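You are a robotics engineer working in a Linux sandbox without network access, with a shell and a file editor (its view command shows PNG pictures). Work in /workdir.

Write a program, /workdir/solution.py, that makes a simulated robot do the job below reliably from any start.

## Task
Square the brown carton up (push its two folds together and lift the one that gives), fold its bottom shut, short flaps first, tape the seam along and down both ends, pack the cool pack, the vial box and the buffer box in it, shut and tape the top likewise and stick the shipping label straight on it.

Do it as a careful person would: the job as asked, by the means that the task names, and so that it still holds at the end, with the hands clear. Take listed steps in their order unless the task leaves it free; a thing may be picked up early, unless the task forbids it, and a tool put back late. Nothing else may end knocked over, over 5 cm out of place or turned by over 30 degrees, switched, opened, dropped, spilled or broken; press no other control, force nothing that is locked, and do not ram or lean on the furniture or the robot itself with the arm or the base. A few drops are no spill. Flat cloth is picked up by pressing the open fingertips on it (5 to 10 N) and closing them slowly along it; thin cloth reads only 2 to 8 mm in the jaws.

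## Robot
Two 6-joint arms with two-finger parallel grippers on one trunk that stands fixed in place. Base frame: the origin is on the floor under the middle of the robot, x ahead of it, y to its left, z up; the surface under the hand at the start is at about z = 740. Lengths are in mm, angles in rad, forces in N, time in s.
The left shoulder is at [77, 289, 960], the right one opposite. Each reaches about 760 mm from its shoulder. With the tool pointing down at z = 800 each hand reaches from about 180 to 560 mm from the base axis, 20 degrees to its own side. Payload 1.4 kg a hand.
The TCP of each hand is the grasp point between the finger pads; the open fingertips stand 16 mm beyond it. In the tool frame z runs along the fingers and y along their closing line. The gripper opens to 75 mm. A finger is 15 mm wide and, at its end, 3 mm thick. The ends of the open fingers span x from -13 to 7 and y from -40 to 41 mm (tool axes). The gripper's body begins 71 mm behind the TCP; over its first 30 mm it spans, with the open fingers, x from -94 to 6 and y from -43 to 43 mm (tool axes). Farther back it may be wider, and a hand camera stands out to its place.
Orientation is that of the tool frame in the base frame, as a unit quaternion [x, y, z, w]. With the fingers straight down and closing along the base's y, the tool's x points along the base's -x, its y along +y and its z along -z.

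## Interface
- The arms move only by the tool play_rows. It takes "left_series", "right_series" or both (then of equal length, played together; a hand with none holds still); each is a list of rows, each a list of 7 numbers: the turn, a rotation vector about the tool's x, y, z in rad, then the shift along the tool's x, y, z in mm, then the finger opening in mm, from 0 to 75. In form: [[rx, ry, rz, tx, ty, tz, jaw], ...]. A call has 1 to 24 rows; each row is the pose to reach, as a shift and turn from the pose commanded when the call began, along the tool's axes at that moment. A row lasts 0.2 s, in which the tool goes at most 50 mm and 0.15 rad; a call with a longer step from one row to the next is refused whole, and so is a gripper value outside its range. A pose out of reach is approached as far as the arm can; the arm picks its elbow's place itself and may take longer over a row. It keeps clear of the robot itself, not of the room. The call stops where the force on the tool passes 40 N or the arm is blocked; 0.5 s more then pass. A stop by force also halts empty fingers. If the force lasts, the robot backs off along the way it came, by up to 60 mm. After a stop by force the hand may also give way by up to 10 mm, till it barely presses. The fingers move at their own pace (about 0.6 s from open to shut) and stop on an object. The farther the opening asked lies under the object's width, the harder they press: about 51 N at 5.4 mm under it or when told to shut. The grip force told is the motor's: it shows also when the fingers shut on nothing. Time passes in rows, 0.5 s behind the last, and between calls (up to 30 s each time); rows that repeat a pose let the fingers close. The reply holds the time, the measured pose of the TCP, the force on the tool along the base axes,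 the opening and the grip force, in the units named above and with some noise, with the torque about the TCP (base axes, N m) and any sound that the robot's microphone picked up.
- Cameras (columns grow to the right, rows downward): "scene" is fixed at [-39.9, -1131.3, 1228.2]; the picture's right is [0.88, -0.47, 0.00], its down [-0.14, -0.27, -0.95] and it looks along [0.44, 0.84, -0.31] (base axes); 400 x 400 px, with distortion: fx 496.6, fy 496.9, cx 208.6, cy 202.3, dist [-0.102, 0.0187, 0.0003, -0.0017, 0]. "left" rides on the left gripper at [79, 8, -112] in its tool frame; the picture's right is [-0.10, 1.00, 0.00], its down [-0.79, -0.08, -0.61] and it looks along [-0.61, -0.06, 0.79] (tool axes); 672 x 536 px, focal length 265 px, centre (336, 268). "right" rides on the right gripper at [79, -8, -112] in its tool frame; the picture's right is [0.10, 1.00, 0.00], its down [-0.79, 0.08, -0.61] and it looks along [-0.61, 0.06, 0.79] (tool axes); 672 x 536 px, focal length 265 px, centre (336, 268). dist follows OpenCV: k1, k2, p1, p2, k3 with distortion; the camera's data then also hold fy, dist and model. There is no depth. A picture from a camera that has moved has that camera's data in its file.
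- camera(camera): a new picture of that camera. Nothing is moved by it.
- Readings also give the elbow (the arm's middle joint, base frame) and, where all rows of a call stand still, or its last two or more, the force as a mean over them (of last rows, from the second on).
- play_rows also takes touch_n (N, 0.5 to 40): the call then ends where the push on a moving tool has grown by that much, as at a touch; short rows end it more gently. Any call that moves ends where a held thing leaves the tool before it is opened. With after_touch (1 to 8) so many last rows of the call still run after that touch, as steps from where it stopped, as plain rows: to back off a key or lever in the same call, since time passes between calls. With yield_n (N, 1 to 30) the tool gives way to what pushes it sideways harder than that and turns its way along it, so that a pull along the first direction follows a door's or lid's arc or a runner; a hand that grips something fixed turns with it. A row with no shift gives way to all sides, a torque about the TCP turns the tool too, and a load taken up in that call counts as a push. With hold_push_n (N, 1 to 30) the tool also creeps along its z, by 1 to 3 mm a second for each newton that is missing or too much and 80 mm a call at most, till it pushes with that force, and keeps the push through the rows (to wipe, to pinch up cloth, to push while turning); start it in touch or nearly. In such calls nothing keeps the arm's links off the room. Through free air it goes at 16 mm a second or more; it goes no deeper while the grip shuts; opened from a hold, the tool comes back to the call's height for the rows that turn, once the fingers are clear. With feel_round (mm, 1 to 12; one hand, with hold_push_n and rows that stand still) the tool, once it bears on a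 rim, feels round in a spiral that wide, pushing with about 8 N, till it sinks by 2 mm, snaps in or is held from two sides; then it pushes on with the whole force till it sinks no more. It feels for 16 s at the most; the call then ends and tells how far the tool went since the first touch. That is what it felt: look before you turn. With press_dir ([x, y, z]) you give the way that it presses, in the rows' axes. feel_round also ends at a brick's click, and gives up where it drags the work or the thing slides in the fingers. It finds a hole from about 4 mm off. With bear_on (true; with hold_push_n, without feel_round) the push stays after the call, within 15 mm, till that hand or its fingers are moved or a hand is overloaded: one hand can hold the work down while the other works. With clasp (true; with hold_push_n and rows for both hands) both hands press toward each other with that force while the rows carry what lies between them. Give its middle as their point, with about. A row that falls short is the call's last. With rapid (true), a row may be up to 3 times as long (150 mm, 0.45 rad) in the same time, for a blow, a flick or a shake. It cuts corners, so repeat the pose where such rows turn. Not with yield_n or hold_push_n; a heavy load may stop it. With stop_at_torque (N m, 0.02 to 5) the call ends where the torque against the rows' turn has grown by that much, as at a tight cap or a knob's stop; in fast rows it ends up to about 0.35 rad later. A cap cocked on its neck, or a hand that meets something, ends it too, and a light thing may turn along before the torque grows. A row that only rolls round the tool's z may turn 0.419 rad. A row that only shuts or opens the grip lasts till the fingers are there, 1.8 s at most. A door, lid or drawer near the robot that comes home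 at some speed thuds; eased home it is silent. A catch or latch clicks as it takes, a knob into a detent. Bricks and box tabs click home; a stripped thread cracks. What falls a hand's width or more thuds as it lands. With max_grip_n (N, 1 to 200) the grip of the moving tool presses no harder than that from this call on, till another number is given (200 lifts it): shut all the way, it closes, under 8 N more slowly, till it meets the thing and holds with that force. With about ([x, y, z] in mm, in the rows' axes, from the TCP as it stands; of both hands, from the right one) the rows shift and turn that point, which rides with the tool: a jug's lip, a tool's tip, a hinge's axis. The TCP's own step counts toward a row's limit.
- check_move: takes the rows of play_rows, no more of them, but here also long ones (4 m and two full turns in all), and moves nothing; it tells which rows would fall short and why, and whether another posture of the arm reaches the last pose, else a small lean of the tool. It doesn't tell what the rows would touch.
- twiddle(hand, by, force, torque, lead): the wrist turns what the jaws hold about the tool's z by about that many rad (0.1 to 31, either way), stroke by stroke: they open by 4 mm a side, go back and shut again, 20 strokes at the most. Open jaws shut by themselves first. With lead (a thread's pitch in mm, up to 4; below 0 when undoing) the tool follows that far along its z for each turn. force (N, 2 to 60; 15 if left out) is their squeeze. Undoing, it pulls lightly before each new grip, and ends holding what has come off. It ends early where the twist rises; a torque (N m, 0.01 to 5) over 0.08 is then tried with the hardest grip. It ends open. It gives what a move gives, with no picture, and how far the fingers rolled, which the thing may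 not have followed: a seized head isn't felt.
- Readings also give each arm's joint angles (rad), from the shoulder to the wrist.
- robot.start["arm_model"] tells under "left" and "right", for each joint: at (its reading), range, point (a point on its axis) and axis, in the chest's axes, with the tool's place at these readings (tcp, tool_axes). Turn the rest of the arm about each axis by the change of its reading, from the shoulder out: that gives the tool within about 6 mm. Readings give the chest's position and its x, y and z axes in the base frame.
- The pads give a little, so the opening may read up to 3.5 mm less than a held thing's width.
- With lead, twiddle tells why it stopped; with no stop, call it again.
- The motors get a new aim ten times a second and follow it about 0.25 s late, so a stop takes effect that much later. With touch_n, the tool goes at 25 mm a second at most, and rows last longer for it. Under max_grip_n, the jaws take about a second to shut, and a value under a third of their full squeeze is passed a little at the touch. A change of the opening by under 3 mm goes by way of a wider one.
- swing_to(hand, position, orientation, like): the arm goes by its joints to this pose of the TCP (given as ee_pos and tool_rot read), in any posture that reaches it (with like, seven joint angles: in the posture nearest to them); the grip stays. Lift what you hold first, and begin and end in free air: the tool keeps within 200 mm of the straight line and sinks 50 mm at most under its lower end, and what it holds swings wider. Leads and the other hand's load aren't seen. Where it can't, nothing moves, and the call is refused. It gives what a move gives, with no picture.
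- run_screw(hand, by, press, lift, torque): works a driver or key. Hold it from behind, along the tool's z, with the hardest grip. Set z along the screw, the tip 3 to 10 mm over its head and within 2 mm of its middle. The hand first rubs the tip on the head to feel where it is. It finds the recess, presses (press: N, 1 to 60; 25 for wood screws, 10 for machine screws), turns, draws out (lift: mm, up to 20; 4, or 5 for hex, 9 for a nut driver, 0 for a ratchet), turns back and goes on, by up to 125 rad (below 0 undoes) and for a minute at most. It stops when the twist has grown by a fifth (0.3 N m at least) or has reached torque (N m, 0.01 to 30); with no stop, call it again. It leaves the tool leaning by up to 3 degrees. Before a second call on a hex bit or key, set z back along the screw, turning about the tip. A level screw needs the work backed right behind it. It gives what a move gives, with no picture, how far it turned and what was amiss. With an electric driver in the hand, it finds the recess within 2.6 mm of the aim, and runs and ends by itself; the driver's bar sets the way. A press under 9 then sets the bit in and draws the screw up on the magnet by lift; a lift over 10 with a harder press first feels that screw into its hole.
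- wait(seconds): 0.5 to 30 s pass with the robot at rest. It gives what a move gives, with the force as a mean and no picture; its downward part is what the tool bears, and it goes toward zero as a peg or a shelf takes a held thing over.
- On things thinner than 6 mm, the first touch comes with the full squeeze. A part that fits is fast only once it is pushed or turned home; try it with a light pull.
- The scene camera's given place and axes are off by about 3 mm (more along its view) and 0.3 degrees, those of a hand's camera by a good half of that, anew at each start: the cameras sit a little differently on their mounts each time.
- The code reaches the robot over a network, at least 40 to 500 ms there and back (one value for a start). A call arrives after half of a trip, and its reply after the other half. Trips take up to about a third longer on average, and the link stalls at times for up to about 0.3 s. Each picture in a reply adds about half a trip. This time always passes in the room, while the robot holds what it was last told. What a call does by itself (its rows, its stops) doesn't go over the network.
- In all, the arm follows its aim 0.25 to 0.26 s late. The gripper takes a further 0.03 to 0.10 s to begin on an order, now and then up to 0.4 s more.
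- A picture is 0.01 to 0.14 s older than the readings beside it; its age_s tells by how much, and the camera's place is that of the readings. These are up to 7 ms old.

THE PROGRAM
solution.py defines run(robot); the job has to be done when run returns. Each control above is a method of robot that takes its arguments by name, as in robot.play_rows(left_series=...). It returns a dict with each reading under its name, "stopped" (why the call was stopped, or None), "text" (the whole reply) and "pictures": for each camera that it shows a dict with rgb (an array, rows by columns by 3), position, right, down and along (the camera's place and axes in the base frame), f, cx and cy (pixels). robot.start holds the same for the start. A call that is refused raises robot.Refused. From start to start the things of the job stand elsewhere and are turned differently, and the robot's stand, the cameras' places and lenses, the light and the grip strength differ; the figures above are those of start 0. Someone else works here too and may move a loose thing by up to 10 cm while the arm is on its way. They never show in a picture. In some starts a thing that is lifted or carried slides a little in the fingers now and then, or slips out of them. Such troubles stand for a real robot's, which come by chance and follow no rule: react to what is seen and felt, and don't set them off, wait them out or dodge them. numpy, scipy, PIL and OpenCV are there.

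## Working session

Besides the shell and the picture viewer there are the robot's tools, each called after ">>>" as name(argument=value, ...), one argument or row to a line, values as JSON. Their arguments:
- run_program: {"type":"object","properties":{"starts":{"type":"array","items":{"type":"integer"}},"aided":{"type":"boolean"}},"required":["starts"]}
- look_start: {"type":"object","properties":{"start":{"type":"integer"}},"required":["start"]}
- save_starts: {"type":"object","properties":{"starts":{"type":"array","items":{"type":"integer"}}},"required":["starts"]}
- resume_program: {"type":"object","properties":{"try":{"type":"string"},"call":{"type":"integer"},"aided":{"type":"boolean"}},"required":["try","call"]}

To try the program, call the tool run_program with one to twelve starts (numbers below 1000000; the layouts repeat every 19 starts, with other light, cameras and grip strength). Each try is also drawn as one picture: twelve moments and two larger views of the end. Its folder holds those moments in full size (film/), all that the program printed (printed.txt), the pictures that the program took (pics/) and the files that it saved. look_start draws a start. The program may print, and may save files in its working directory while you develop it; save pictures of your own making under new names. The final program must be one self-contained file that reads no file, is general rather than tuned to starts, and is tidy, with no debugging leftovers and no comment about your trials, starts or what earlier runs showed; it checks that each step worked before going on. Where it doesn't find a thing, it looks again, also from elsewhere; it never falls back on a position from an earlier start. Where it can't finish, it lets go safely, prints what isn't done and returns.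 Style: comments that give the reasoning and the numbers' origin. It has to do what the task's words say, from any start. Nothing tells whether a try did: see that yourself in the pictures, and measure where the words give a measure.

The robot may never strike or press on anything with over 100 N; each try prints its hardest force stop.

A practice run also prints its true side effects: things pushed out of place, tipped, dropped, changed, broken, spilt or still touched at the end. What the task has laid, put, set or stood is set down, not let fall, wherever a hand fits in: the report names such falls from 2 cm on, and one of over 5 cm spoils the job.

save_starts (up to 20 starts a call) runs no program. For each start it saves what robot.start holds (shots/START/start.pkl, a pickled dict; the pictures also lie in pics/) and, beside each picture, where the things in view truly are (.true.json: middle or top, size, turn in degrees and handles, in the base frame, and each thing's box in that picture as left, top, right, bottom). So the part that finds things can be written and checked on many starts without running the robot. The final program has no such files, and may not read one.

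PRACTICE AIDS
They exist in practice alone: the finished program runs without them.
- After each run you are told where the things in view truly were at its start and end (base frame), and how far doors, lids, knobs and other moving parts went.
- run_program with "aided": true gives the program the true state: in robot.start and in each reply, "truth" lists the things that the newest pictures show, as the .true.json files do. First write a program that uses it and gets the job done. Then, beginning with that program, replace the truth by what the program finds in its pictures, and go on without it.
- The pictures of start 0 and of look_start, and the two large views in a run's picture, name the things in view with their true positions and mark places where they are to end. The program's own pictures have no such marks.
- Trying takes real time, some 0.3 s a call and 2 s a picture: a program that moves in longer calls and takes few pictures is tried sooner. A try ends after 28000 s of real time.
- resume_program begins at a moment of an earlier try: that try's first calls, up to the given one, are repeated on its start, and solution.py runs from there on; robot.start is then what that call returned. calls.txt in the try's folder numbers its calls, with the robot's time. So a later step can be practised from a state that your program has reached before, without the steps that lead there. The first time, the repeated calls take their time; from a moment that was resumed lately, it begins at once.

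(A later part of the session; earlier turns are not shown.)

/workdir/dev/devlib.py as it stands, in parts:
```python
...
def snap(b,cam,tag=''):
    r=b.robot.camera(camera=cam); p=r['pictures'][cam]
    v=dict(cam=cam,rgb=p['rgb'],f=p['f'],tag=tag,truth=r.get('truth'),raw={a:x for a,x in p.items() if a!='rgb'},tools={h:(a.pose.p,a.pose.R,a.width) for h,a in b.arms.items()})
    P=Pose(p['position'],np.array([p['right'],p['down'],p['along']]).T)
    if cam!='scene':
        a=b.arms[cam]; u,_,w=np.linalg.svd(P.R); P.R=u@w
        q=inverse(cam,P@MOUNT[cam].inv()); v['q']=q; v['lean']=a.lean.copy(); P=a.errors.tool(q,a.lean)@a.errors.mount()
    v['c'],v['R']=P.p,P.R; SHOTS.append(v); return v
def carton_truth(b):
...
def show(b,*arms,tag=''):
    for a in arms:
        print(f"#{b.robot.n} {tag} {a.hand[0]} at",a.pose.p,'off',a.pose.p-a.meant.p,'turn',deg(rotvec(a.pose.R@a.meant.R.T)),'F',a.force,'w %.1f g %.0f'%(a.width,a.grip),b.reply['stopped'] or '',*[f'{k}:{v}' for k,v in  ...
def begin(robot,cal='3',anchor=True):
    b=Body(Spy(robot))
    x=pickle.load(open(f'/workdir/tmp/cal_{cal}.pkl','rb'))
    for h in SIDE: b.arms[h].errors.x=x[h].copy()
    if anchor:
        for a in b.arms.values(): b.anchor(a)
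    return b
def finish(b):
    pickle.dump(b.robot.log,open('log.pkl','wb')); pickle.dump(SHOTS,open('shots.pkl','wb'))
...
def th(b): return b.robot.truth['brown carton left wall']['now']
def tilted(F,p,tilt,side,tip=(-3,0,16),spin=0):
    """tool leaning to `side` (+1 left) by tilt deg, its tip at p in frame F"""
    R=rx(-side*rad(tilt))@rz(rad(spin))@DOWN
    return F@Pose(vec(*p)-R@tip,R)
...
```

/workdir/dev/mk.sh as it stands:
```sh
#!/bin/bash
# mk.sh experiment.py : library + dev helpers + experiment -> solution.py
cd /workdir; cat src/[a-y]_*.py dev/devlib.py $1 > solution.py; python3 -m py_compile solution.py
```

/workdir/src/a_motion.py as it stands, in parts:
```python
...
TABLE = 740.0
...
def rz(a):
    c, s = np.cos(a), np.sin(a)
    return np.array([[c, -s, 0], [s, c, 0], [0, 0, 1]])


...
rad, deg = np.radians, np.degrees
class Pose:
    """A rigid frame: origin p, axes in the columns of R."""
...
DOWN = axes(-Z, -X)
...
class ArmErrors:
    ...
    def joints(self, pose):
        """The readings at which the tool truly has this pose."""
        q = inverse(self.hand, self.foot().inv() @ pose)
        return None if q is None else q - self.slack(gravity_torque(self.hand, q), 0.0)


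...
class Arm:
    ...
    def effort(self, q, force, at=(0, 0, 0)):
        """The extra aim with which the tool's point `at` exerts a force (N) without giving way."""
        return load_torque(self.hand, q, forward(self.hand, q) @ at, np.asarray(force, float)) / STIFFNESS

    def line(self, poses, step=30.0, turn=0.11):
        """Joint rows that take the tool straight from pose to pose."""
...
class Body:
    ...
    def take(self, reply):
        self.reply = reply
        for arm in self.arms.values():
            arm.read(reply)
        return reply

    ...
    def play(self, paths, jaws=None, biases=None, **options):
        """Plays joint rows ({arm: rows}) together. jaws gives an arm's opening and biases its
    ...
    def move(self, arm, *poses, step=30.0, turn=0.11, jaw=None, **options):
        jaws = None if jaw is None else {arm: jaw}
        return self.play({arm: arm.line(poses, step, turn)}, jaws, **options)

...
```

>>> resume_program(
  try="014_start7",
  call=24,
  aided=true,
)

```text
start 7: the program ran to its end; ended at 117 s after 38 calls; force stops 0; side effects: none; picture: runs/015_start7/film.png
truly, at the start (base frame, mm): brown carton middle [415.0, 75.0, 742.0], turned -90.0 degrees; cool pack middle [554.0, 380.0, 752.0], turned 157.0 degrees; brown carton inside top [370.0, 75.0, 818.0], turned -90.0 degrees; vial box middle [370.0, 260.0, 760.0], turned -2.0 degrees; buffer box middle [502.0, 255.0, 758.0], turned -47.0 degrees; shipping label middle [600.0, -225.0, 815.0], turned -90.0 degrees; brown carton back bottom flap middle [326.0, -75.0, 751.0], turned to 0.0 degrees (shut 90.0, open 0.0); brown carton left bottom flap middle [330.0, 110.0, 748.0], turned to 0.0 degrees (shut 90.0, open 0.0); brown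 carton back wall middle [415.0, -75.0, 751.0], turned to 178.0 degrees (shut 90.0, open 0.0); brown carton front bottom flap middle [326.0, 75.0, 742.0], turned to 0.0 degrees (shut 90.0, open 0.0); brown carton left wall middle [415.0, 110.0, 748.0], turned to 2.0 degrees (shut 90.0, open 0.0); brown carton back top flap middle [504.0, -75.0, 751.0], turned to 0.0 degrees (shut 90.0, open 0.0); brown carton left top flap middle [500.0, 110.0, 748.0], turned to 0.0 degrees (shut 90.0, open 0.0); brown carton front top flap middle [504.0, 75.0, 742.0], turned to 0.0 degrees (shut 90.0, open 0.0); red tape gun middle [439.0, -351.0, 769.0], turned 10.0 degrees; label feeder middle [626.0, -225.0, 777.0], turned -90.0 degrees
truly, at the end (base frame, mm): brown carton middle [425.0, 89.0, 742.0], turned -92.0 degrees; cool pack middle [554.0, 380.0, 752.0], turned 157.0 degrees; brown carton inside top [380.0, 90.0, 818.0], turned -92.0 degrees; vial box middle [300.0, 448.0, 760.0], turned 0.0 degrees; buffer box middle [429.0, 452.0, 758.0], turned 1.0 degrees; shipping label middle [600.0, -225.0, 815.0], turned -90.0 degrees; brown carton left wall middle [427.0, 174.0, 814.0], turned to 69.0 degrees (shut 90.0, open 0.0); brown carton left bottom flap middle [342.0, 176.0, 814.0], turned to 0.1 degrees (shut 90.0, open 0.0); brown carton left top flap middle [512.0, 171.0, 814.0], turned to 1.3 degrees (shut 90.0, open 0.0); brown carton right wall middle [421.0, -49.0, 813.0], turned to 69.0 degrees (shut 90.0, open 0.0); brown carton back wall middle [423.0, 36.0, 886.0], turned to 111.0 degrees (shut 90.0, open 0.0); brown carton right bottom flap middle [336.0, -47.0, 813.0], turned to 0.0 degrees (shut 90.0, open 0.0); brown carton right top flap middle [506.0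, -52.0, 813.0], turned to -0.0 degrees (shut 90.0, open 0.0); brown carton back bottom flap middle [334.0, 38.0, 885.0], turned to 0.0 degrees (shut 90.0, open 0.0); brown carton back top flap middle [512.0, 33.0, 885.0], turned to 0.0 degrees (shut 90.0, open 0.0); brown carton front bottom flap middle [336.0, 92.0, 742.0], turned to 0.5 degrees (shut 90.0, open 0.0)
truly, parts that move: brown carton back bottom flap turns from 90 (shut) to 0 (open) degrees: 0 at the start, 0 to 0 on the way, 0 at the end; brown carton left bottom flap turns from 90 (shut) to 0 (open) degrees: 0 at the start, 0 to 0.1 on the way, 0.1 at the end; brown carton back wall turns from 90 (shut) to 0 (open) degrees: 178 at the start, 50.6 to 178 on the way, 111 at the end; brown carton front bottom flap turns from 90 (shut) to 0 (open) degrees: 0 at the start, 0 to 0.5 on the way, 0.5 at the end; brown carton left wall turns from 90 (shut) to 0 (open) degrees: 2 at the start, 2 to 129.4 on the way, 69 at the end; brown carton back top flap turns from 90 (shut) to 0 (open) degrees: 0 at the start, 0 to 0 on the way, 0 at the end; brown carton left top flap turns from 90 (shut) to 0 (open) degrees: 0 at the start, 0 to 2.1 on the way, 1.3 at the end; brown carton front top flap turns from 90 (shut) to 0 (open) degrees: 0 at the start, 0 to 0.1 on the way, 0.1 at the end
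ff [ -1.   -4.6 -13.1] turn [-5.1  1.1 -1.4] F [ -4.6 -21.8   2.9] w 74.9 g 1 
     l 27.4  0 b0 | carton [414.0, 93.0, 742.0] y-90 t0 | carto
#21  r at [416.9 -93.6 794.3] off [ 2.   0.8 -1.1] turn [-0.4 -0.9 -0.1] F [-0.9 -1.1  1.8] w 74.9 g 0 
     l 11.4  0 b0 | carton [416.0, 92.0, 742.0] y-89 t0 | carto
l 11.4 | b 168.6 | r 11.4 | bottom l0 r0 f0 b0 | top l0 f0 b0 | carton [419.0, 33.0, 743.0] y-90 t1 | carton inside [375.0, 34.0, 820.0] y-90 tNone
#26 10 r at [ 409.8 -171.7  765.5] off [-4.9 18.8  0.2] turn [3.1 0.8 0.5] F [ 1.8 -8.8 -2.2] w 0.0 g 35 
     l 4.8 | 0 b0 | carton [419.0, 88.0, 742.0] y-90 t0 | carto
#27 25.0 r at [ 408.8 -162.8  805.2] off [-5.8 16.1  2.5] turn [1.9 1.3 0.8] F [  0.5 -15.5   0.9] w 0.0 g 35 
     l 20.3  0 b0 | carton [419.0, 88.0, 742.0] y-90 t0 | carto
#28 46.0 r at [ 409.4 -139.1  849.1] off [-5.4  8.3  2. ] turn [0.8 1.1 0.5] F [ -3.4 -11.7   3. ] w 0.0 g 36 
     l 39.9  0 b0 | carton [419.0, 89.0, 742.0] y-90 t0 | carto
#29 71.0 r at [407.9 -77.1 878.9] off [-6.9 15.2 -2. ] turn [2.  1.1 0.3] F [-2.4 -4.1  1.9] w 0.0 g 35 
     l 70.5  0 b0 | carton [421.0, 90.0, 742.0] y-91 t0 | carto
#30 90.0 r at [409.9 -30.  882.4] off [-4.9 13.7 -6.7] turn [2.  1.  0.3] F [-5.4 -4.4 -0.4] w 0.0 g 36 
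     l 90.1  0 b0 | carton [421.0, 89.0, 743.0] y-91 t1 | carto
#31 100.0 r at [410.1  -6.4 879.2] off [-4.7 11.4 -7.6] turn [1.2 0.9 0.3] F [-8.7 -8.6 -0.8] w 0.0 g 36 
     l 100.7 0 b0 | carton [423.0, 88.0, 745.0] y-90 t1 | carto
#32 50.0 r at [ 415.2 -137.1  852.8] off [ 0.4  2.5 -1.3] turn [0.3 0.1 0. ] F [ 5.4  2.6 -0.7] w 0.0 g 36 
     l 43.0  0 b0 | carton [424.0, 90.0, 742.0] y-90 t0 | carto
#33 112.0 r at [408.6  17.7 871.5] off [-6.2  5.3 -6.7] turn [0.  1.2 0.4] F [-9.8 -9.1  0.2] w 0.0 g 36 
     l 113.5 0 b0 | carton [423.0, 87.0, 743.0] y-92 t1 | carto
#34 62.0 r at [ 414.4 -112.3  871.4] off [-0.3  1.6 -0.2] turn [ 0.3  0.1 -0.2] F [ 0.3  1.1 -1.2] w 0.0 g 36 
     l 56.4  0 b0 | carton [427.0, 88.0, 742.0] y-90 t0 | carto
#35 124.0 r at [407.   31.7 858. ] off [-7.9 -8.4 -5.4] turn [-2.3  1.3 -0.2] F [-7.2 -9.7  1.2] w 0.0 g 35 
     l 129.4 0 b0 | carton [422.0, 75.0, 748.0] y-93 t3 | carto
#36 74.0 r at [413.2 -82.1 880.9] off [-1.6  2.8 -2.4] turn [ 0.2  0.2 -0.2] F [ 7.2  3.1 -0.1] w 0.0 g 36 
     l 70.3  0 b0 | carton [425.0, 90.0, 742.0] y-92 t0 | carto
l 69.0 | b 111.0 | r 69.0 | bottom l0 r0 f0 b0 | top l1 r0 f0 b0 | carton [425.0, 89.0, 742.0] y-92 t0 | carton inside [380.0, 90.0, 818.0] y-92 tNone
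```

```bash
cd /workdir && head -22 runs/015_start7/printed.txt | cut -c1-150; tail -3 runs/015_start7/calls.txt
```

```text
A 189.6996271404425
#11  r at [ 415.5 -102.1  817.7] off [  0.6 -10.6  -4.8] turn [-0.7  1.  -1.8] F [-0.9 -7.1 -0.1] w 29.8 g 0 
#11  l at [414.8 202.1 752.1] off [ 0.2  3.1 -0.8] turn [ 0.2 -0.   0.2] F [-0.6  0.1 14.6] w 0.0 g 43 
l 2.0 | b 178.0 | bottom l0 f0 b0 | top l0 f0 b0 | carton [416.0, 85.0, 763.0] y-90 t11 | carton inside [371.0, 99.0, 839.0] y-90 tNone
#13  r at [ 416.  -100.7  818.6] off [ 1.2 -9.3 -3.8] turn [-0.6  0.9 -2. ] F [  2.6 -13.7  -1.4] w 29.9 g 1 
     l 2.0 | b0 | carton [416.0, 85.0, 763.0] y-90 t11 | carton
#14 10 r at [414.5 -98.6 818.4] off [-0.4 -7.1 -4. ] turn [-0.8  1.  -1.5] F [  1.1 -13.5  -0.8] w 74.9 g 1 
     l 2.0 | 0 b0 | carton [416.0, 84.0, 757.0] y-90 t8 | carto
#15 14 r at [415.2 -97.6 817.7] off [ 0.4 -6.1 -4.8] turn [-1.1  0.9 -1.6] F [  1.1 -16.3  -0.4] w 74.9 g 0 
     l 2.0 | 0 b0 | carton [416.0, 84.0, 757.0] y-90 t8 | carto
#16 18 r at [414.8 -95.9 815.5] off [-0.  -4.4 -7. ] turn [-1.9  0.9 -1.6] F [ -0.2 -17.8   0.8] w 74.9 g 1 
     l 10.0  0 b0 | carton [416.0, 83.0, 750.0] y-90 t4 | carto
#17 22 r at [412.2 -90.9 809.6] off [ -2.6   0.6 -12.9] turn [-3.9  0.8 -1.2] F [ -0.8 -16.5   0.4] w 74.9 g 1 
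     l 14.7  0 b0 | carton [414.0, 87.0, 746.0] y-90 t2 | carto
#19  r at [413.9 -73.2 814.8] off [ -1.   -4.6 -13.1] turn [-5.1  1.1 -1.4] F [ -4.6 -21.8   2.9] w 74.9 g 1 
     l 27.4  0 b0 | carton [414.0, 93.0, 742.0] y-90 t0 | carto
#21  r at [416.9 -93.6 794.3] off [ 2.   0.8 -1.1] turn [-0.4 -0.9 -0.1] F [-0.9 -1.1  1.8] w 74.9 g 0 
     l 11.4  0 b0 | carton [416.0, 92.0, 742.0] y-89 t0 | carto
l 11.4 | b 168.6 | r 11.4 | bottom l0 r0 f0 b0 | top l0 f0 b0 | carton [419.0, 33.0, 743.0] y-90 t1 | carton inside [375.0, 34.0, 820.0] y-90 tNone
#26 10 r at [ 409.8 -171.7  765.5] off [-4.9 18.8  0.2] turn [3.1 0.8 0.5] F [ 1.8 -8.8 -2.2] w 0.0 g 35 
     l 4.8 | 0 b0 | carton [419.0, 88.0, 742.0] y-90 t0 | carto
#27 25.0 r at [ 408.8 -162.8  805.2] off [-5.8 16.1  2.5] turn [1.9 1.3 0.8] F [  0.5 -15.5   0.9] w 0.0 g 35 
60 114.5 s play_rows
61 116.6 s play_rows
62 116.8 s camera
```

View /workdir/runs/015_start7/film.png

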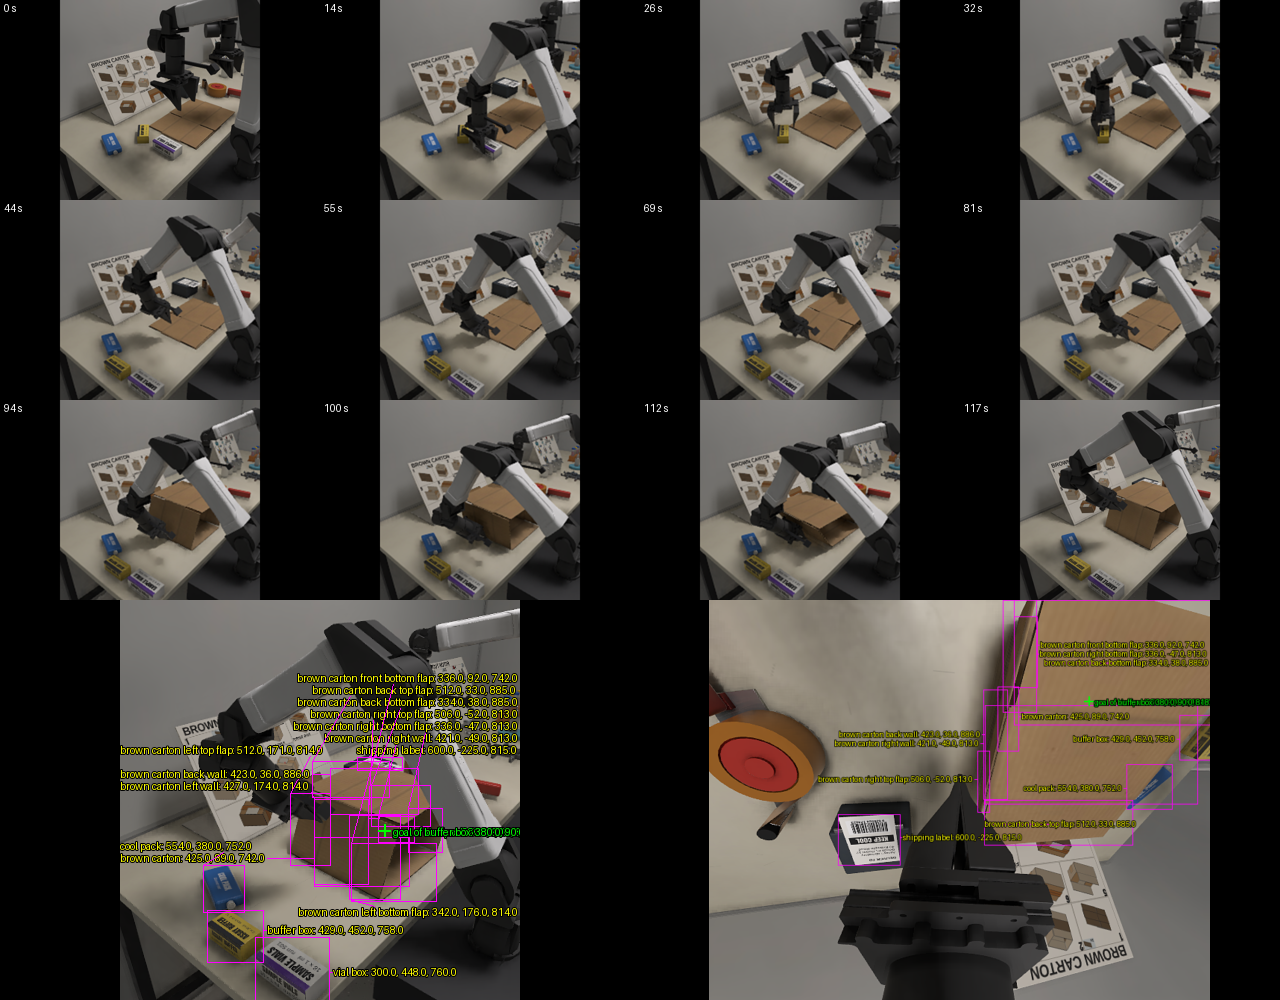

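```bash
cd /workdir && cat > dev/e11.py <<'EOF'
def run(robot):
    b=begin(robot,'7');L,R=b.left,b.right
    try:
        b.move(L,Pose((330,330,980),DOWN))
        TIP=(-3,0,16)
        def frame():
            t=b.robot.truth['brown carton']; return Pose((*t['centre'][:2],TABLE),rz(rad(t['yaw']+90)))
        def top(t,dz=0): return tilted(F,(0,-110-150*np.cos(rad(t))+16,7+150*np.sin(rad(t))+dz),30,-1)
        def go(ts,fv,fh):
            rows=[R.errors.joints(top(t)) for t in ts]; n=len(ts)
            b.play({R:rows},biases={R:[R.effort(q,F.R@(0,h,-v),TIP) for q,v,h in zip(rows,np.ones(n)*fv,np.ones(n)*fh)]}); show(b,R,tag=str(ts[-1])); print('    ',carton_truth(b)[:7],carton_truth(b)[-90:-40])
        for peak,hold in ((125,25),(150,0),(150,0)):
            F=frame(); t0=th(b)
            b.move(R,top(t0,30)); b.move(R,top(t0,3),step=8)
            go([t0]*4,[2,5,8,10],[1,2,3,4])
            ts=np.linspace(t0,peak,20); go(ts,np.interp(ts,(90,110,150),(12,14,9)),np.interp(ts,(70,110,130),(4,2,0)))
            if hold: b.take(b.robot.wait(seconds=hold)); print('held',th(b))
            ts=np.linspace(peak,85,16); go(ts,np.interp(ts,(85,110,150),(1,5,7)),np.interp(ts,(70,110,130),(0,1,0)))
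            b.play({R:R.line([top(85,30)],10)},biases={R:np.zeros(6)}); print('rest',th(b))
        b.take(b.robot.wait(seconds=10)); print('rest',th(b))
        snap(b,'scene')
    except Exception as e: print(repr(e))
    finish(b)
EOF
dev/mk.sh dev/e11.py
```

```text
(no output)
```

>>> resume_program(
  try="015_start7",
  call=62,
  aided=true,
)

```text
start 7: the program ran to its end; ended at 119 s after 3 calls; force stops 1, the hardest at 40 N; side effects: sample carton right is still touched; sample carton back is still touched; picture: runs/016_start7/film.png
truly, at the start (base frame, mm): brown carton middle [415.0, 75.0, 742.0], turned -90.0 degrees; cool pack middle [554.0, 380.0, 752.0], turned 157.0 degrees; brown carton inside top [370.0, 75.0, 818.0], turned -90.0 degrees; vial box middle [370.0, 260.0, 760.0], turned -2.0 degrees; buffer box middle [502.0, 255.0, 758.0], turned -47.0 degrees; shipping label middle [600.0, -225.0, 815.0], turned -90.0 degrees; brown carton back bottom flap middle [326.0, -75.0, 751.0], turned to 0.0 degrees (shut 90.0, open 0.0); brown carton left bottom flap middle [330.0, 110.0, 748.0], turned to 0.0 degrees (shut 90.0, open 0.0); brown carton back wall middle [415.0, -75.0, 751.0], turned to 178.0 degrees (shut 90.0, open 0.0); brown carton front bottom flap middle [326.0, 75.0, 742.0], turned to 0.0 degrees (shut 90.0, open 0.0); brown carton left wall middle [415.0, 110.0, 748.0], turned to 2.0 degrees (shut 90.0, open 0.0); brown carton back top flap middle [504.0, -75.0, 751.0], turned to 0.0 degrees (shut 90.0, open 0.0); brown carton left top flap middle [500.0, 110.0, 748.0], turned to 0.0 degrees (shut 90.0, open 0.0); brown carton front top flap middle [504.0, 75.0, 742.0], turned to 0.0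 degrees (shut 90.0, open 0.0); red tape gun middle [439.0, -351.0, 769.0], turned 10.0 degrees; label feeder middle [626.0, -225.0, 777.0], turned -90.0 degrees
truly, at the end (base frame, mm): cool pack middle [554.0, 380.0, 752.0], turned 157.0 degrees; brown carton inside top [389.0, 39.0, 875.0], turned -93.0 degrees; vial box middle [300.0, 448.0, 760.0], turned 0.0 degrees; buffer box middle [429.0, 452.0, 758.0], turned 1.0 degrees; shipping label middle [600.0, -225.0, 815.0], turned -90.0 degrees; brown carton right wall middle [428.0, -128.0, 987.0], turned to 2.0 degrees (shut 90.0, open 0.0); brown carton back wall middle [429.0, -103.0, 961.0], turned to 178.0 degrees (shut 90.0, open 0.0); brown carton right bottom flap middle [343.0, -127.0, 984.0], turned to 0.0 degrees (shut 90.0, open 0.0); brown carton right top flap middle [513.0, -129.0, 989.0], turned to 0.0 degrees (shut 90.0, open 0.0); brown carton back bottom flap middle [340.0, -102.0, 958.0], turned to 0.0 degrees (shut 90.0, open 0.0); brown carton back top flap middle [518.0, -103.0, 964.0], turned to 0.0 degrees (shut 90.0, open 0.0); brown carton front bottom flap middle [345.0, -24.0, 830.0], turned to 0.5 degrees (shut 90.0, open 0.0); brown carton front top flap middle [523.0, -26.0, 836.0], turned to 0.1 degrees (shut 90.0, open 0.0); brown carton left wall middle [435.0, 1.0, 808.0], turned to 2.0 degrees (shut 90.0, open 0.0); brown carton left bottom flap middle [350.0, 1.0, 805.0], turned to -0.1 degrees (shut 90.0, open 0.0); brown carton left top flap middle [520.0, 0.0, 811.0], turned to 0.0 degrees (shut 90.0, open 0.0)
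truly, parts that move: brown carton back bottom flap turns from 90 (shut) to 0 (open) degrees: 0 at the start, 0 to 0 on the way, 0 at the end; brown carton left bottom flap turns from 90 (shut) to 0 (open) degrees: 0 at the start, -0.1 to 0 on the way, -0.1 at the end; brown carton back wall turns from 90 (shut) to 0 (open) degrees: 178 at the start, 152.3 to 178 on the way, 178 at the end; brown carton front bottom flap turns from 90 (shut) to 0 (open) degrees: 0 at the start, 0 to 0.5 on the way, 0.5 at the end; brown carton left wall turns from 90 (shut) to 0 (open) degrees: 2 at the start, 2 to 27.7 on the way, 2 at the end; brown carton back top flap turns from 90 (shut) to 0 (open) degrees: 0 at the start, 0 to 0 on the way, 0 at the end; brown carton left top flap turns from 90 (shut) to 0 (open) degrees: 0 at the start, 0 to 0 on the way, 0 at the end; brown carton front top flap turns from 90 (shut) to 0 (open) degrees: 0 at the start, 0 to 0.1 on the way, 0.1 at the end
KeyError('brown carton')
```

```bash
cd /workdir; diff <(cut -d' ' -f1-4 runs/015_start7/calls.txt) <(cut -d' ' -f1-4 runs/016_start7/calls.txt) | head -30; cat runs/016_start7/printed.txt
```

```text
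28,62c28,65
< 28 46.1 s play_rows
< 29 47.3 s play_rows
< 30 48.5 s play_rows
< 31 49.7 s play_rows
< 32 51.3 s play_rows
< 33 52.7 s play_rows
< 34 55.3 s play_rows
< 35 60.1 s play_rows
< 36 60.4 s camera
< 37 62.0 s play_rows
< 38 63.6 s play_rows
< 39 65.2 s play_rows
< 40 66.8 s play_rows
< 41 68.4 s play_rows
< 42 68.7 s camera
< 43 71.7 s play_rows
< 44 72.0 s camera
< 45 74.7 s play_rows
< 46 78.5 s play_rows
< 47 80.9 s play_rows
< 48 81.9 s swing_to
< 49 83.4 s play_rows
< 50 85.0 s play_rows
< 51 87.4 s play_rows
< 52 90.5 s play_rows
< 53 93.9 s play_rows
< 54 96.8 s play_rows
< 55 99.6 s play_rows
< 56 102.5 s play_rows
KeyError('brown carton')
```

View /workdir/runs/016_start7/film.png

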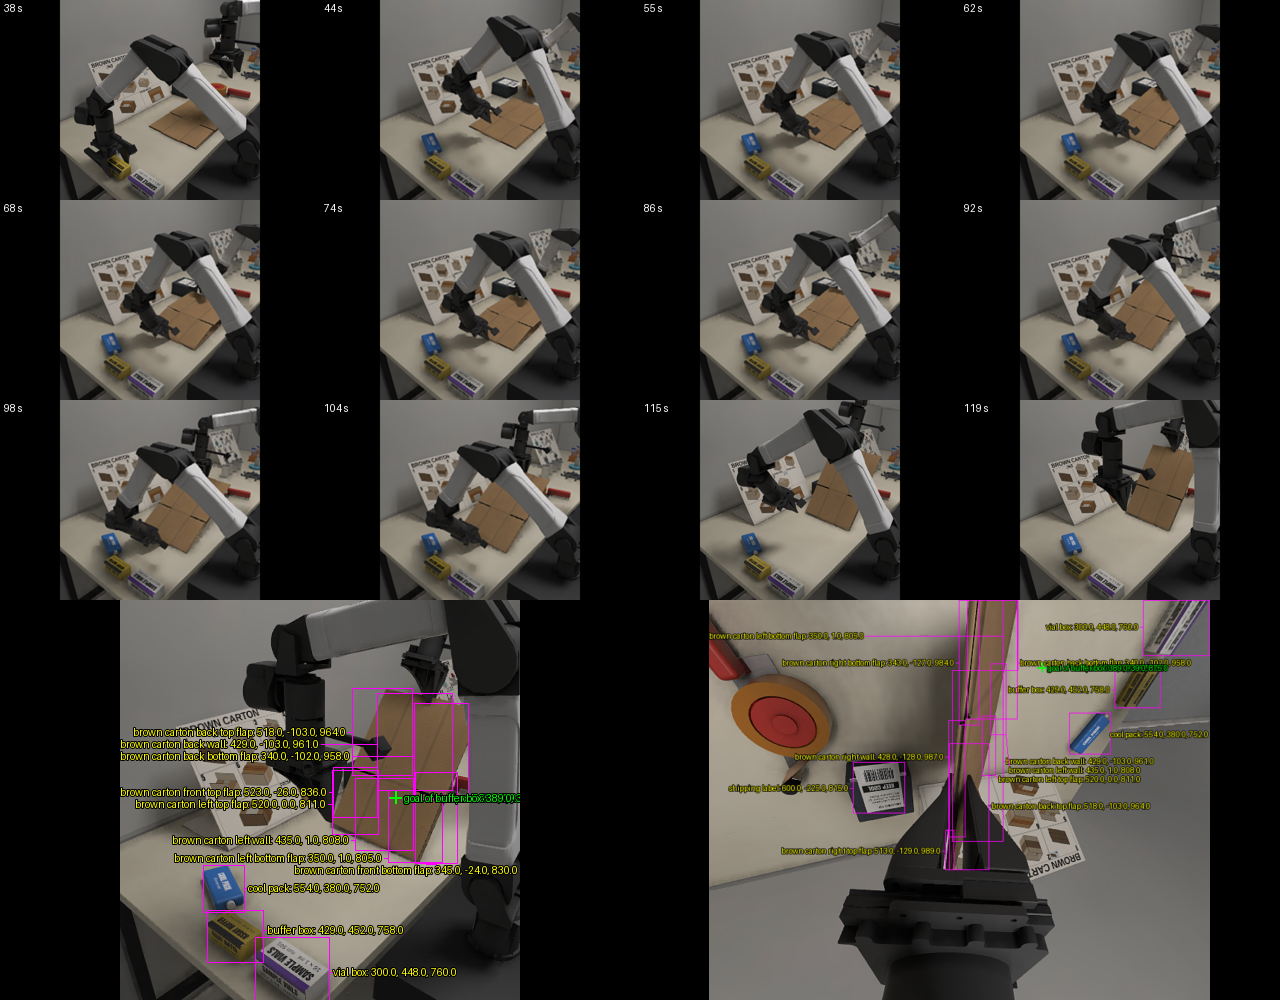

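```bash
cd /workdir; ls; ls runs | tail -5; cat src/a_motion.py
```

```text
__pycache__
dev
pics
runs
shots
solution.py
src
start0
tmp
012_start7
013_start7
014_start7
015_start7
016_start7
import itertools

import cv2
import numpy as np
from scipy import ndimage, sparse
from scipy.spatial.transform import Rotation

# ------------------------------------------------------------------ geometry

TABLE = 740.0
X, Y, Z = np.eye(3)
SIDE = {'left': 1.0, 'right': -1.0}
OTHER = {'left': 'right', 'right': 'left'}


class Failed(Exception):
    """A step did not work and cannot be mended where it stands."""


def vec(*values):
    return np.array(values, float)


def unit(v):
    v = np.asarray(v, float)
    return v / (np.linalg.norm(v, axis=-1, keepdims=True) + 1e-12)


def rx(a):
    c, s = np.cos(a), np.sin(a)
    return np.array([[1, 0, 0], [0, c, -s], [0, s, c]])


def ry(a):
    c, s = np.cos(a), np.sin(a)
    return np.array([[c, 0, s], [0, 1, 0], [-s, 0, c]])


def rz(a):
    c, s = np.cos(a), np.sin(a)
    return np.array([[c, -s, 0], [s, c, 0], [0, 0, 1]])


def rot(v):
    return cv2.Rodrigues(np.asarray(v, float))[0]


def rotvec(R):
    return Rotation.from_matrix(R).as_rotvec()


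def wrap(a, period=2 * np.pi):
    return (a + period / 2) % period - period / 2


rad, deg = np.radians, np.degrees


class Pose:
    """A rigid frame: origin p, axes in the columns of R."""

    def __init__(self, p=(0, 0, 0), R=np.eye(3)):
        self.p, self.R = np.array(p, float), np.array(R, float)

    def __matmul__(self, other):
        if isinstance(other, Pose):
            return Pose(self.p + self.R @ other.p, self.R @ other.R)
        return self.p + np.asarray(other, float) @ self.R.T

    def __add__(self, shift):
        return Pose(self.p + shift, self.R)

    def inv(self):
        return Pose(-self.R.T @ self.p, self.R.T)

    def turned(self, turn, about):
        Q = rot(turn)
        return Pose(about + Q @ (self.p - about), Q @ self.R)

    def toward(self, other, t):
        return Pose(self.p + t * (other.p - self.p), rot(t * rotvec(other.R @ self.R.T)) @ self.R)

    def gap(self, other):
        return np.linalg.norm(self.p - other.p), np.linalg.norm(rotvec(other.R @ self.R.T))

    @property
    def yaw(self):
        return np.arctan2(self.R[1, 0], self.R[0, 0])


def axes(z, x):
    """Tool axes with the fingers along z and the camera's side as near to x as can be."""
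    z = unit(z)
    y = unit(np.cross(z, x))
    return np.column_stack([np.cross(y, z), y, z])


DOWN = axes(-Z, -X)

# ---------------------------------------------------------------- kinematics
# Link lengths and joint ranges are those of robot.start["arm_model"] with all joints turned
# back to zero. Its third joint is fixed and left out here.

Q_LOW = vec(-2.583, -1.535, 0.035, -1.535, 0.035, -2.059)
Q_HIGH = vec(3.019, 2.059, 3.054, 1.535, 3.106, 2.059)
WRIST_TO_TCP = vec(44, 0, 166.3)


def arm_base(hand):
    return vec(60, 300 * SIDE[hand], 960)


def chain(hand, q):
    """Shoulder, elbow, wrist pitch joint and wrist centre, and the pose of the TCP."""
    s = SIDE[hand]
    R = rz(-s * q[0])
    points = [arm_base(hand) + 20 * R[:, 0]]
    for angle, link in zip(q[1:4], ((0, 0, 264), (-60, 0, 245), (0, 0, 74))):
        R = R @ ry(angle)
        points.append(points[-1] + R @ link)
    R = R @ rx(-s * q[4]) @ ry(q[5]) @ rx(s * np.pi / 2)
    return points, Pose(points[-1] + R @ WRIST_TO_TCP, R)


def forward(hand, q):
    return chain(hand, q)[1]


def inverse(hand, pose):
    """Joint angles in the elbow-up posture, or None where the pose is too far away."""
    s = SIDE[hand]
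    w = pose.p - pose.R @ WRIST_TO_TCP - arm_base(hand)
    yaw = np.arctan2(w[1], w[0])
    M = rz(-yaw) @ pose.R @ rx(-s * np.pi / 2)
    pitch = np.arctan2(-s * M[0, 1], -s * M[2, 1])
    x, z = np.hypot(w[0], w[1]) - 20 - 74 * np.sin(pitch), w[2] - 74 * np.cos(pitch)
    upper, fore = 264.0, np.hypot(60, 245)
    c = (x * x + z * z - upper ** 2 - fore ** 2) / (2 * upper * fore)
    if abs(c) > 1:
        return None
    bend = np.arccos(c)
    shoulder = np.arctan2(x, z) - np.arctan2(fore * np.sin(bend), upper + fore * c)
    elbow = bend + np.arctan2(60, 245)
    return vec(-s * yaw, shoulder, elbow, wrap(pitch - shoulder - elbow),
               np.arccos(np.clip(M[1, 1], -1, 1)), np.arctan2(-s * M[1, 0], s * M[1, 2]))


def joint_room(q):
    """How far (rad) the posture is from a joint's limit or from the stretched elbow."""
    if q is None:
        return -1.0
    return min((q - Q_LOW).min(), (Q_HIGH - q).min(), (q[2] - 0.24) / 2)


def jacobian(hand, q):
    """TCP shift (m) and turn (rad) for each joint's rad."""
    s = SIDE[hand]
    points, tcp = chain(hand, q)
    plane = rz(-s * q[0])
    joint_axes = [-s * Z] + [plane[:, 1]] * 3 + [-s * (plane @ ry(q[1:4].sum()))[:, 0], -s * tcp.R[:, 2]]
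    origins = [arm_base(hand)] + points + [points[3]]
    a = np.array(joint_axes)
    return np.vstack([np.cross(a, (tcp.p - np.array(origins)) / 1000).T, a.T])


def load_torque(hand, q, point, force):
    """Joint torques (N m) that a force (N) at a point makes."""
    J = jacobian(hand, q)
    return J[:3].T @ force + J[3:].T @ np.cross((point - forward(hand, q).p) / 1000, force)


def gravity_torque(hand, q):
    """Rough joint torques from the arm's own weight; the calibration fits their scale."""
    points, tcp = chain(hand, q)
    J = jacobian(hand, q)
    torque = np.zeros(6)
    for kg, place, joints in ((1.2, (points[0] + points[1]) / 2, 2), (1.0, (points[1] + points[2]) / 2, 3),
                              (0.45, points[3], 4), (0.4, points[3] + 30 * tcp.R[:, 2], 5),
                              (0.7, tcp @ (-40, 0, -85), 6)):
        force = -9.81 * kg * Z
        torque[:joints] += (J[:3].T @ force + J[3:].T @ np.cross((place - tcp.p) / 1000, force))[:joints]
    return torque


# Where a hand camera sits in its tool frame (the task's figures, to one more digit).
def camera_mount(hand):
    s = SIDE[hand]
    u, _, v = np.linalg.svd([[-0.0975 * s, -0.787, -0.6093], [0.9952, -0.077 * s, -0.0597 * s],
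                             [0, -0.6122, 0.7907]])
    return Pose((79.2, 7.6 * s, -112.5), u @ v)


MOUNT = {hand: camera_mount(hand) for hand in SIDE}


class ArmErrors:
    """How the true arm differs from its readings, in mm and mrad: the turn and shift of the
    camera on its mount and of the arm's foot, and for each joint an offset, a sag for each
    N m of weight, and a play toward the last motion and toward the weight."""

    def __init__(self, hand):
        self.hand, self.x = hand, np.zeros(36)

    def foot(self):
        return (Pose() + self.x[9:12]).turned(self.x[6:9] / 1000, arm_base(self.hand) + self.x[9:12])

    def slack(self, weight, lean):
        offset, sag, play, droop = self.x[12:].reshape(4, 6)
        return (offset + sag * weight + play * lean + droop * np.tanh(weight / 0.1)) / 1000

    def tool(self, q, lean=0.0, weight=None):
        weight = gravity_torque(self.hand, q) if weight is None else weight
        return self.foot() @ forward(self.hand, q + self.slack(weight, lean))

    def mount(self):
        nominal = MOUNT[self.hand]
        return Pose(nominal.p + self.x[3:6], rot(self.x[:3] / 1000) @ nominal.R)

    def joints(self, pose):
        """The readings at which the tool truly has this pose."""
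        q = inverse(self.hand, self.foot().inv() @ pose)
        return None if q is None else q - self.slack(gravity_torque(self.hand, q), 0.0)


# -------------------------------------------------------------------- motion

# Each joint comes to rest this far (rad) short of its aim, from friction.
FRICTION = vec(4.0, 12.0, 12.0, 8.0, 7.5, 6.5) / 1000
# The joints' stiffness (N m / rad), from the force readings against the lag behind the aim.
STIFFNESS = vec(80, 75, 80, 17, 13, 12)
OPEN = 75.0


class Arm:
    def __init__(self, hand, reply):
        self.hand, self.errors = hand, ArmErrors(hand)
        self.read(reply)
        self.aim = self.q.copy()        # joints of the commanded pose
        self.goal = self.q.copy()       # joints that the arm is meant to have
        self.lean = np.zeros(6)         # -1..1: the side on which each joint's friction is taken up
        self.bias = np.zeros(6)         # extra aim that makes up for loads
        self.jaw = self.width

    def read(self, reply):
        get = lambda name: np.array(reply[f'{self.hand}_{name}'], float)
        self.q = np.delete(get('joint angles'), 2)
        self.force, self.torque = get('ft_force'), get('ft_torque')
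        if f'{self.hand}_mean force' in reply:
            self.force = get('mean force')
        self.width, self.grip = float(get('width')), float(get('grip_force'))

    @property
    def pose(self):
        return self.errors.tool(self.q, self.lean)

    @property
    def meant(self):
        return self.errors.tool(self.goal)

    def room(self, pose):
        return joint_room(self.errors.joints(pose))

    def effort(self, q, force, at=(0, 0, 0)):
        """The extra aim with which the tool's point `at` exerts a force (N) without giving way."""
        return load_torque(self.hand, q, forward(self.hand, q) @ at, np.asarray(force, float)) / STIFFNESS

    def line(self, poses, step=30.0, turn=0.11):
        """Joint rows that take the tool straight from pose to pose."""
        rows, last = [], self.meant
        for pose in poses:
            far, angle = last.gap(pose)
            n = max(1, int(np.ceil(max(far / step, angle / turn) - 1e-6)))
            for t in np.arange(1, n + 1) / n:
                q = self.errors.joints(last.toward(pose, t))
                if joint_room(q) < 0:
                    raise Failed(f'the {self.hand} arm does not reach {np.round(pose.p)}')
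                rows.append(q)
            last = pose
        return rows

    def arc(self, pose):
        """Joint rows that take the tool to a pose by turning all joints evenly."""
        q = self.errors.joints(pose)
        if joint_room(q) < 0:
            raise Failed(f'the {self.hand} arm does not reach {np.round(pose.p)}')
        n = max(1, int(np.ceil(np.abs(q - self.goal).max() / 0.1)))
        return list(np.linspace(self.goal, q, n + 1)[1:])


class Body:
    """Both arms, moved in true coordinates."""

    def __init__(self, robot):
        self.robot = robot
        self.arms = {hand: Arm(hand, robot.start) for hand in SIDE}
        self.left, self.right = self.arms['left'], self.arms['right']
        self.reply = robot.start

    def take(self, reply):
        self.reply = reply
        for arm in self.arms.values():
            arm.read(reply)
        return reply

    def anchor(self, arm):
        """The commanded pose is not among the readings, so command the present one anew."""
        pose = forward(arm.hand, arm.q)
        self.take(self.robot.swing_to(
            hand=arm.hand, position=pose.p.tolist(), like=np.insert(arm.q, 2, 0).tolist(),
            orientation=Rotation.from_matrix(pose.R).as_quat().tolist()))
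        arm.aim = inverse(arm.hand, pose)
        arm.goal, arm.lean, arm.bias = arm.aim.copy(), np.zeros(6), np.zeros(6)

    def play(self, paths, jaws=None, biases=None, **options):
        """Plays joint rows ({arm: rows}) together. jaws gives an arm's opening and biases its
        load allowance, as one value or one for each row. Returns why it stopped, or None."""
        count = max(len(rows) for rows in paths.values())

        def per_row(values, dims):
            values = np.array(values, float)
            values = values[None] if values.ndim < dims else values
            at = np.linspace(0, len(values) - 1, count) if len(values) > 1 else np.zeros(count)
            low = np.floor(at).astype(int)
            part = (at - low).reshape((-1,) + (1,) * (dims - 1))
            return values[low] * (1 - part) + values[np.minimum(low + 1, len(values) - 1)] * part

        plans = {}
        for arm, rows in paths.items():
            goals = per_row(rows, 2)
            jaw = per_row((jaws or {}).get(arm, arm.jaw), 1)
            bias = per_row((biases or {}).get(arm, arm.bias), 2)
            lean, last, plan = arm.lean, arm.goal, [np.r_[arm.aim, arm.goal, arm.lean, arm.bias, arm.jaw]]
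            for goal, extra, opening in zip(goals, bias, jaw):
                lean = np.clip(lean + (goal - last) / 0.002, -1, 1)
                aim = np.clip(goal + FRICTION * lean + extra, Q_LOW + 0.002, Q_HIGH - 0.002)
                plan.append(np.r_[aim, goal, lean, extra, opening])
                last = goal
            plans[arm] = np.array(plan)

        # Split any row that would pass the limits of 50 mm and 0.15 rad.
        steps = {arm: [] for arm in plans}
        for i in range(count):
            gaps = [forward(arm.hand, plan[i, :6]).gap(forward(arm.hand, plan[i + 1, :6]))
                    for arm, plan in plans.items()]
            n = int(np.max(np.array(gaps) / (46, 0.138))) + 1
            for arm, plan in plans.items():
                part = np.linspace(plan[i], plan[i + 1], n + 1)[1:]
                part[:, 24] = plan[i + 1, 24]
                steps[arm] += list(part)

        total = len(next(iter(steps.values())))
        for part in np.array_split(np.arange(total), -(-total // 24)):
            series = {}
            for arm in plans:
                start = forward(arm.hand, arm.aim).inv()
                rows = [(start @ forward(arm.hand, steps[arm][i][:6]), steps[arm][i][24]) for i in part]
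                series[arm.hand + '_series'] = [[*map(float, rotvec(pose.R)), *map(float, pose.p), float(jaw)]
                                                for pose, jaw in rows]
            reply = self.take(self.robot.play_rows(**series, **options))
            for arm in plans:
                last = steps[arm][part[-1]]
                arm.aim, arm.goal, arm.lean, arm.bias = last[:24].reshape(4, 6).copy()
                arm.jaw = last[24]
            if reply['stopped']:
                for arm in plans:
                    self.anchor(arm)
                return reply['stopped']
        return None

    def move(self, arm, *poses, step=30.0, turn=0.11, jaw=None, **options):
        jaws = None if jaw is None else {arm: jaw}
        return self.play({arm: arm.line(poses, step, turn)}, jaws, **options)

    def swing(self, arm, pose, jaw=None):
        return self.play({arm: arm.arc(pose)}, None if jaw is None else {arm: jaw})

    def fingers(self, arm, jaw, rows=3, **options):
        return self.play({arm: [arm.goal] * rows}, {arm: jaw}, **options)

    def settle(self, *arms, within=1.2, tries=3):
        """In free air: take up what friction and load have left of the way to the goal."""
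        for _ in range(tries):
            off = [arm for arm in arms if max(arm.pose.gap(arm.meant) / vec(within, within / 120)) > 1]
            if not off:
                return
            for arm in off:
                miss = arm.goal - arm.q
                lean = np.where(np.abs(miss) > 0.0015, np.sign(miss), arm.lean)
                arm.bias = arm.bias + np.where(lean * arm.lean > 0.5, miss, 0.5 * miss)
                arm.lean = lean
            self.play({arm: [arm.goal] * 2 for arm in off})
```

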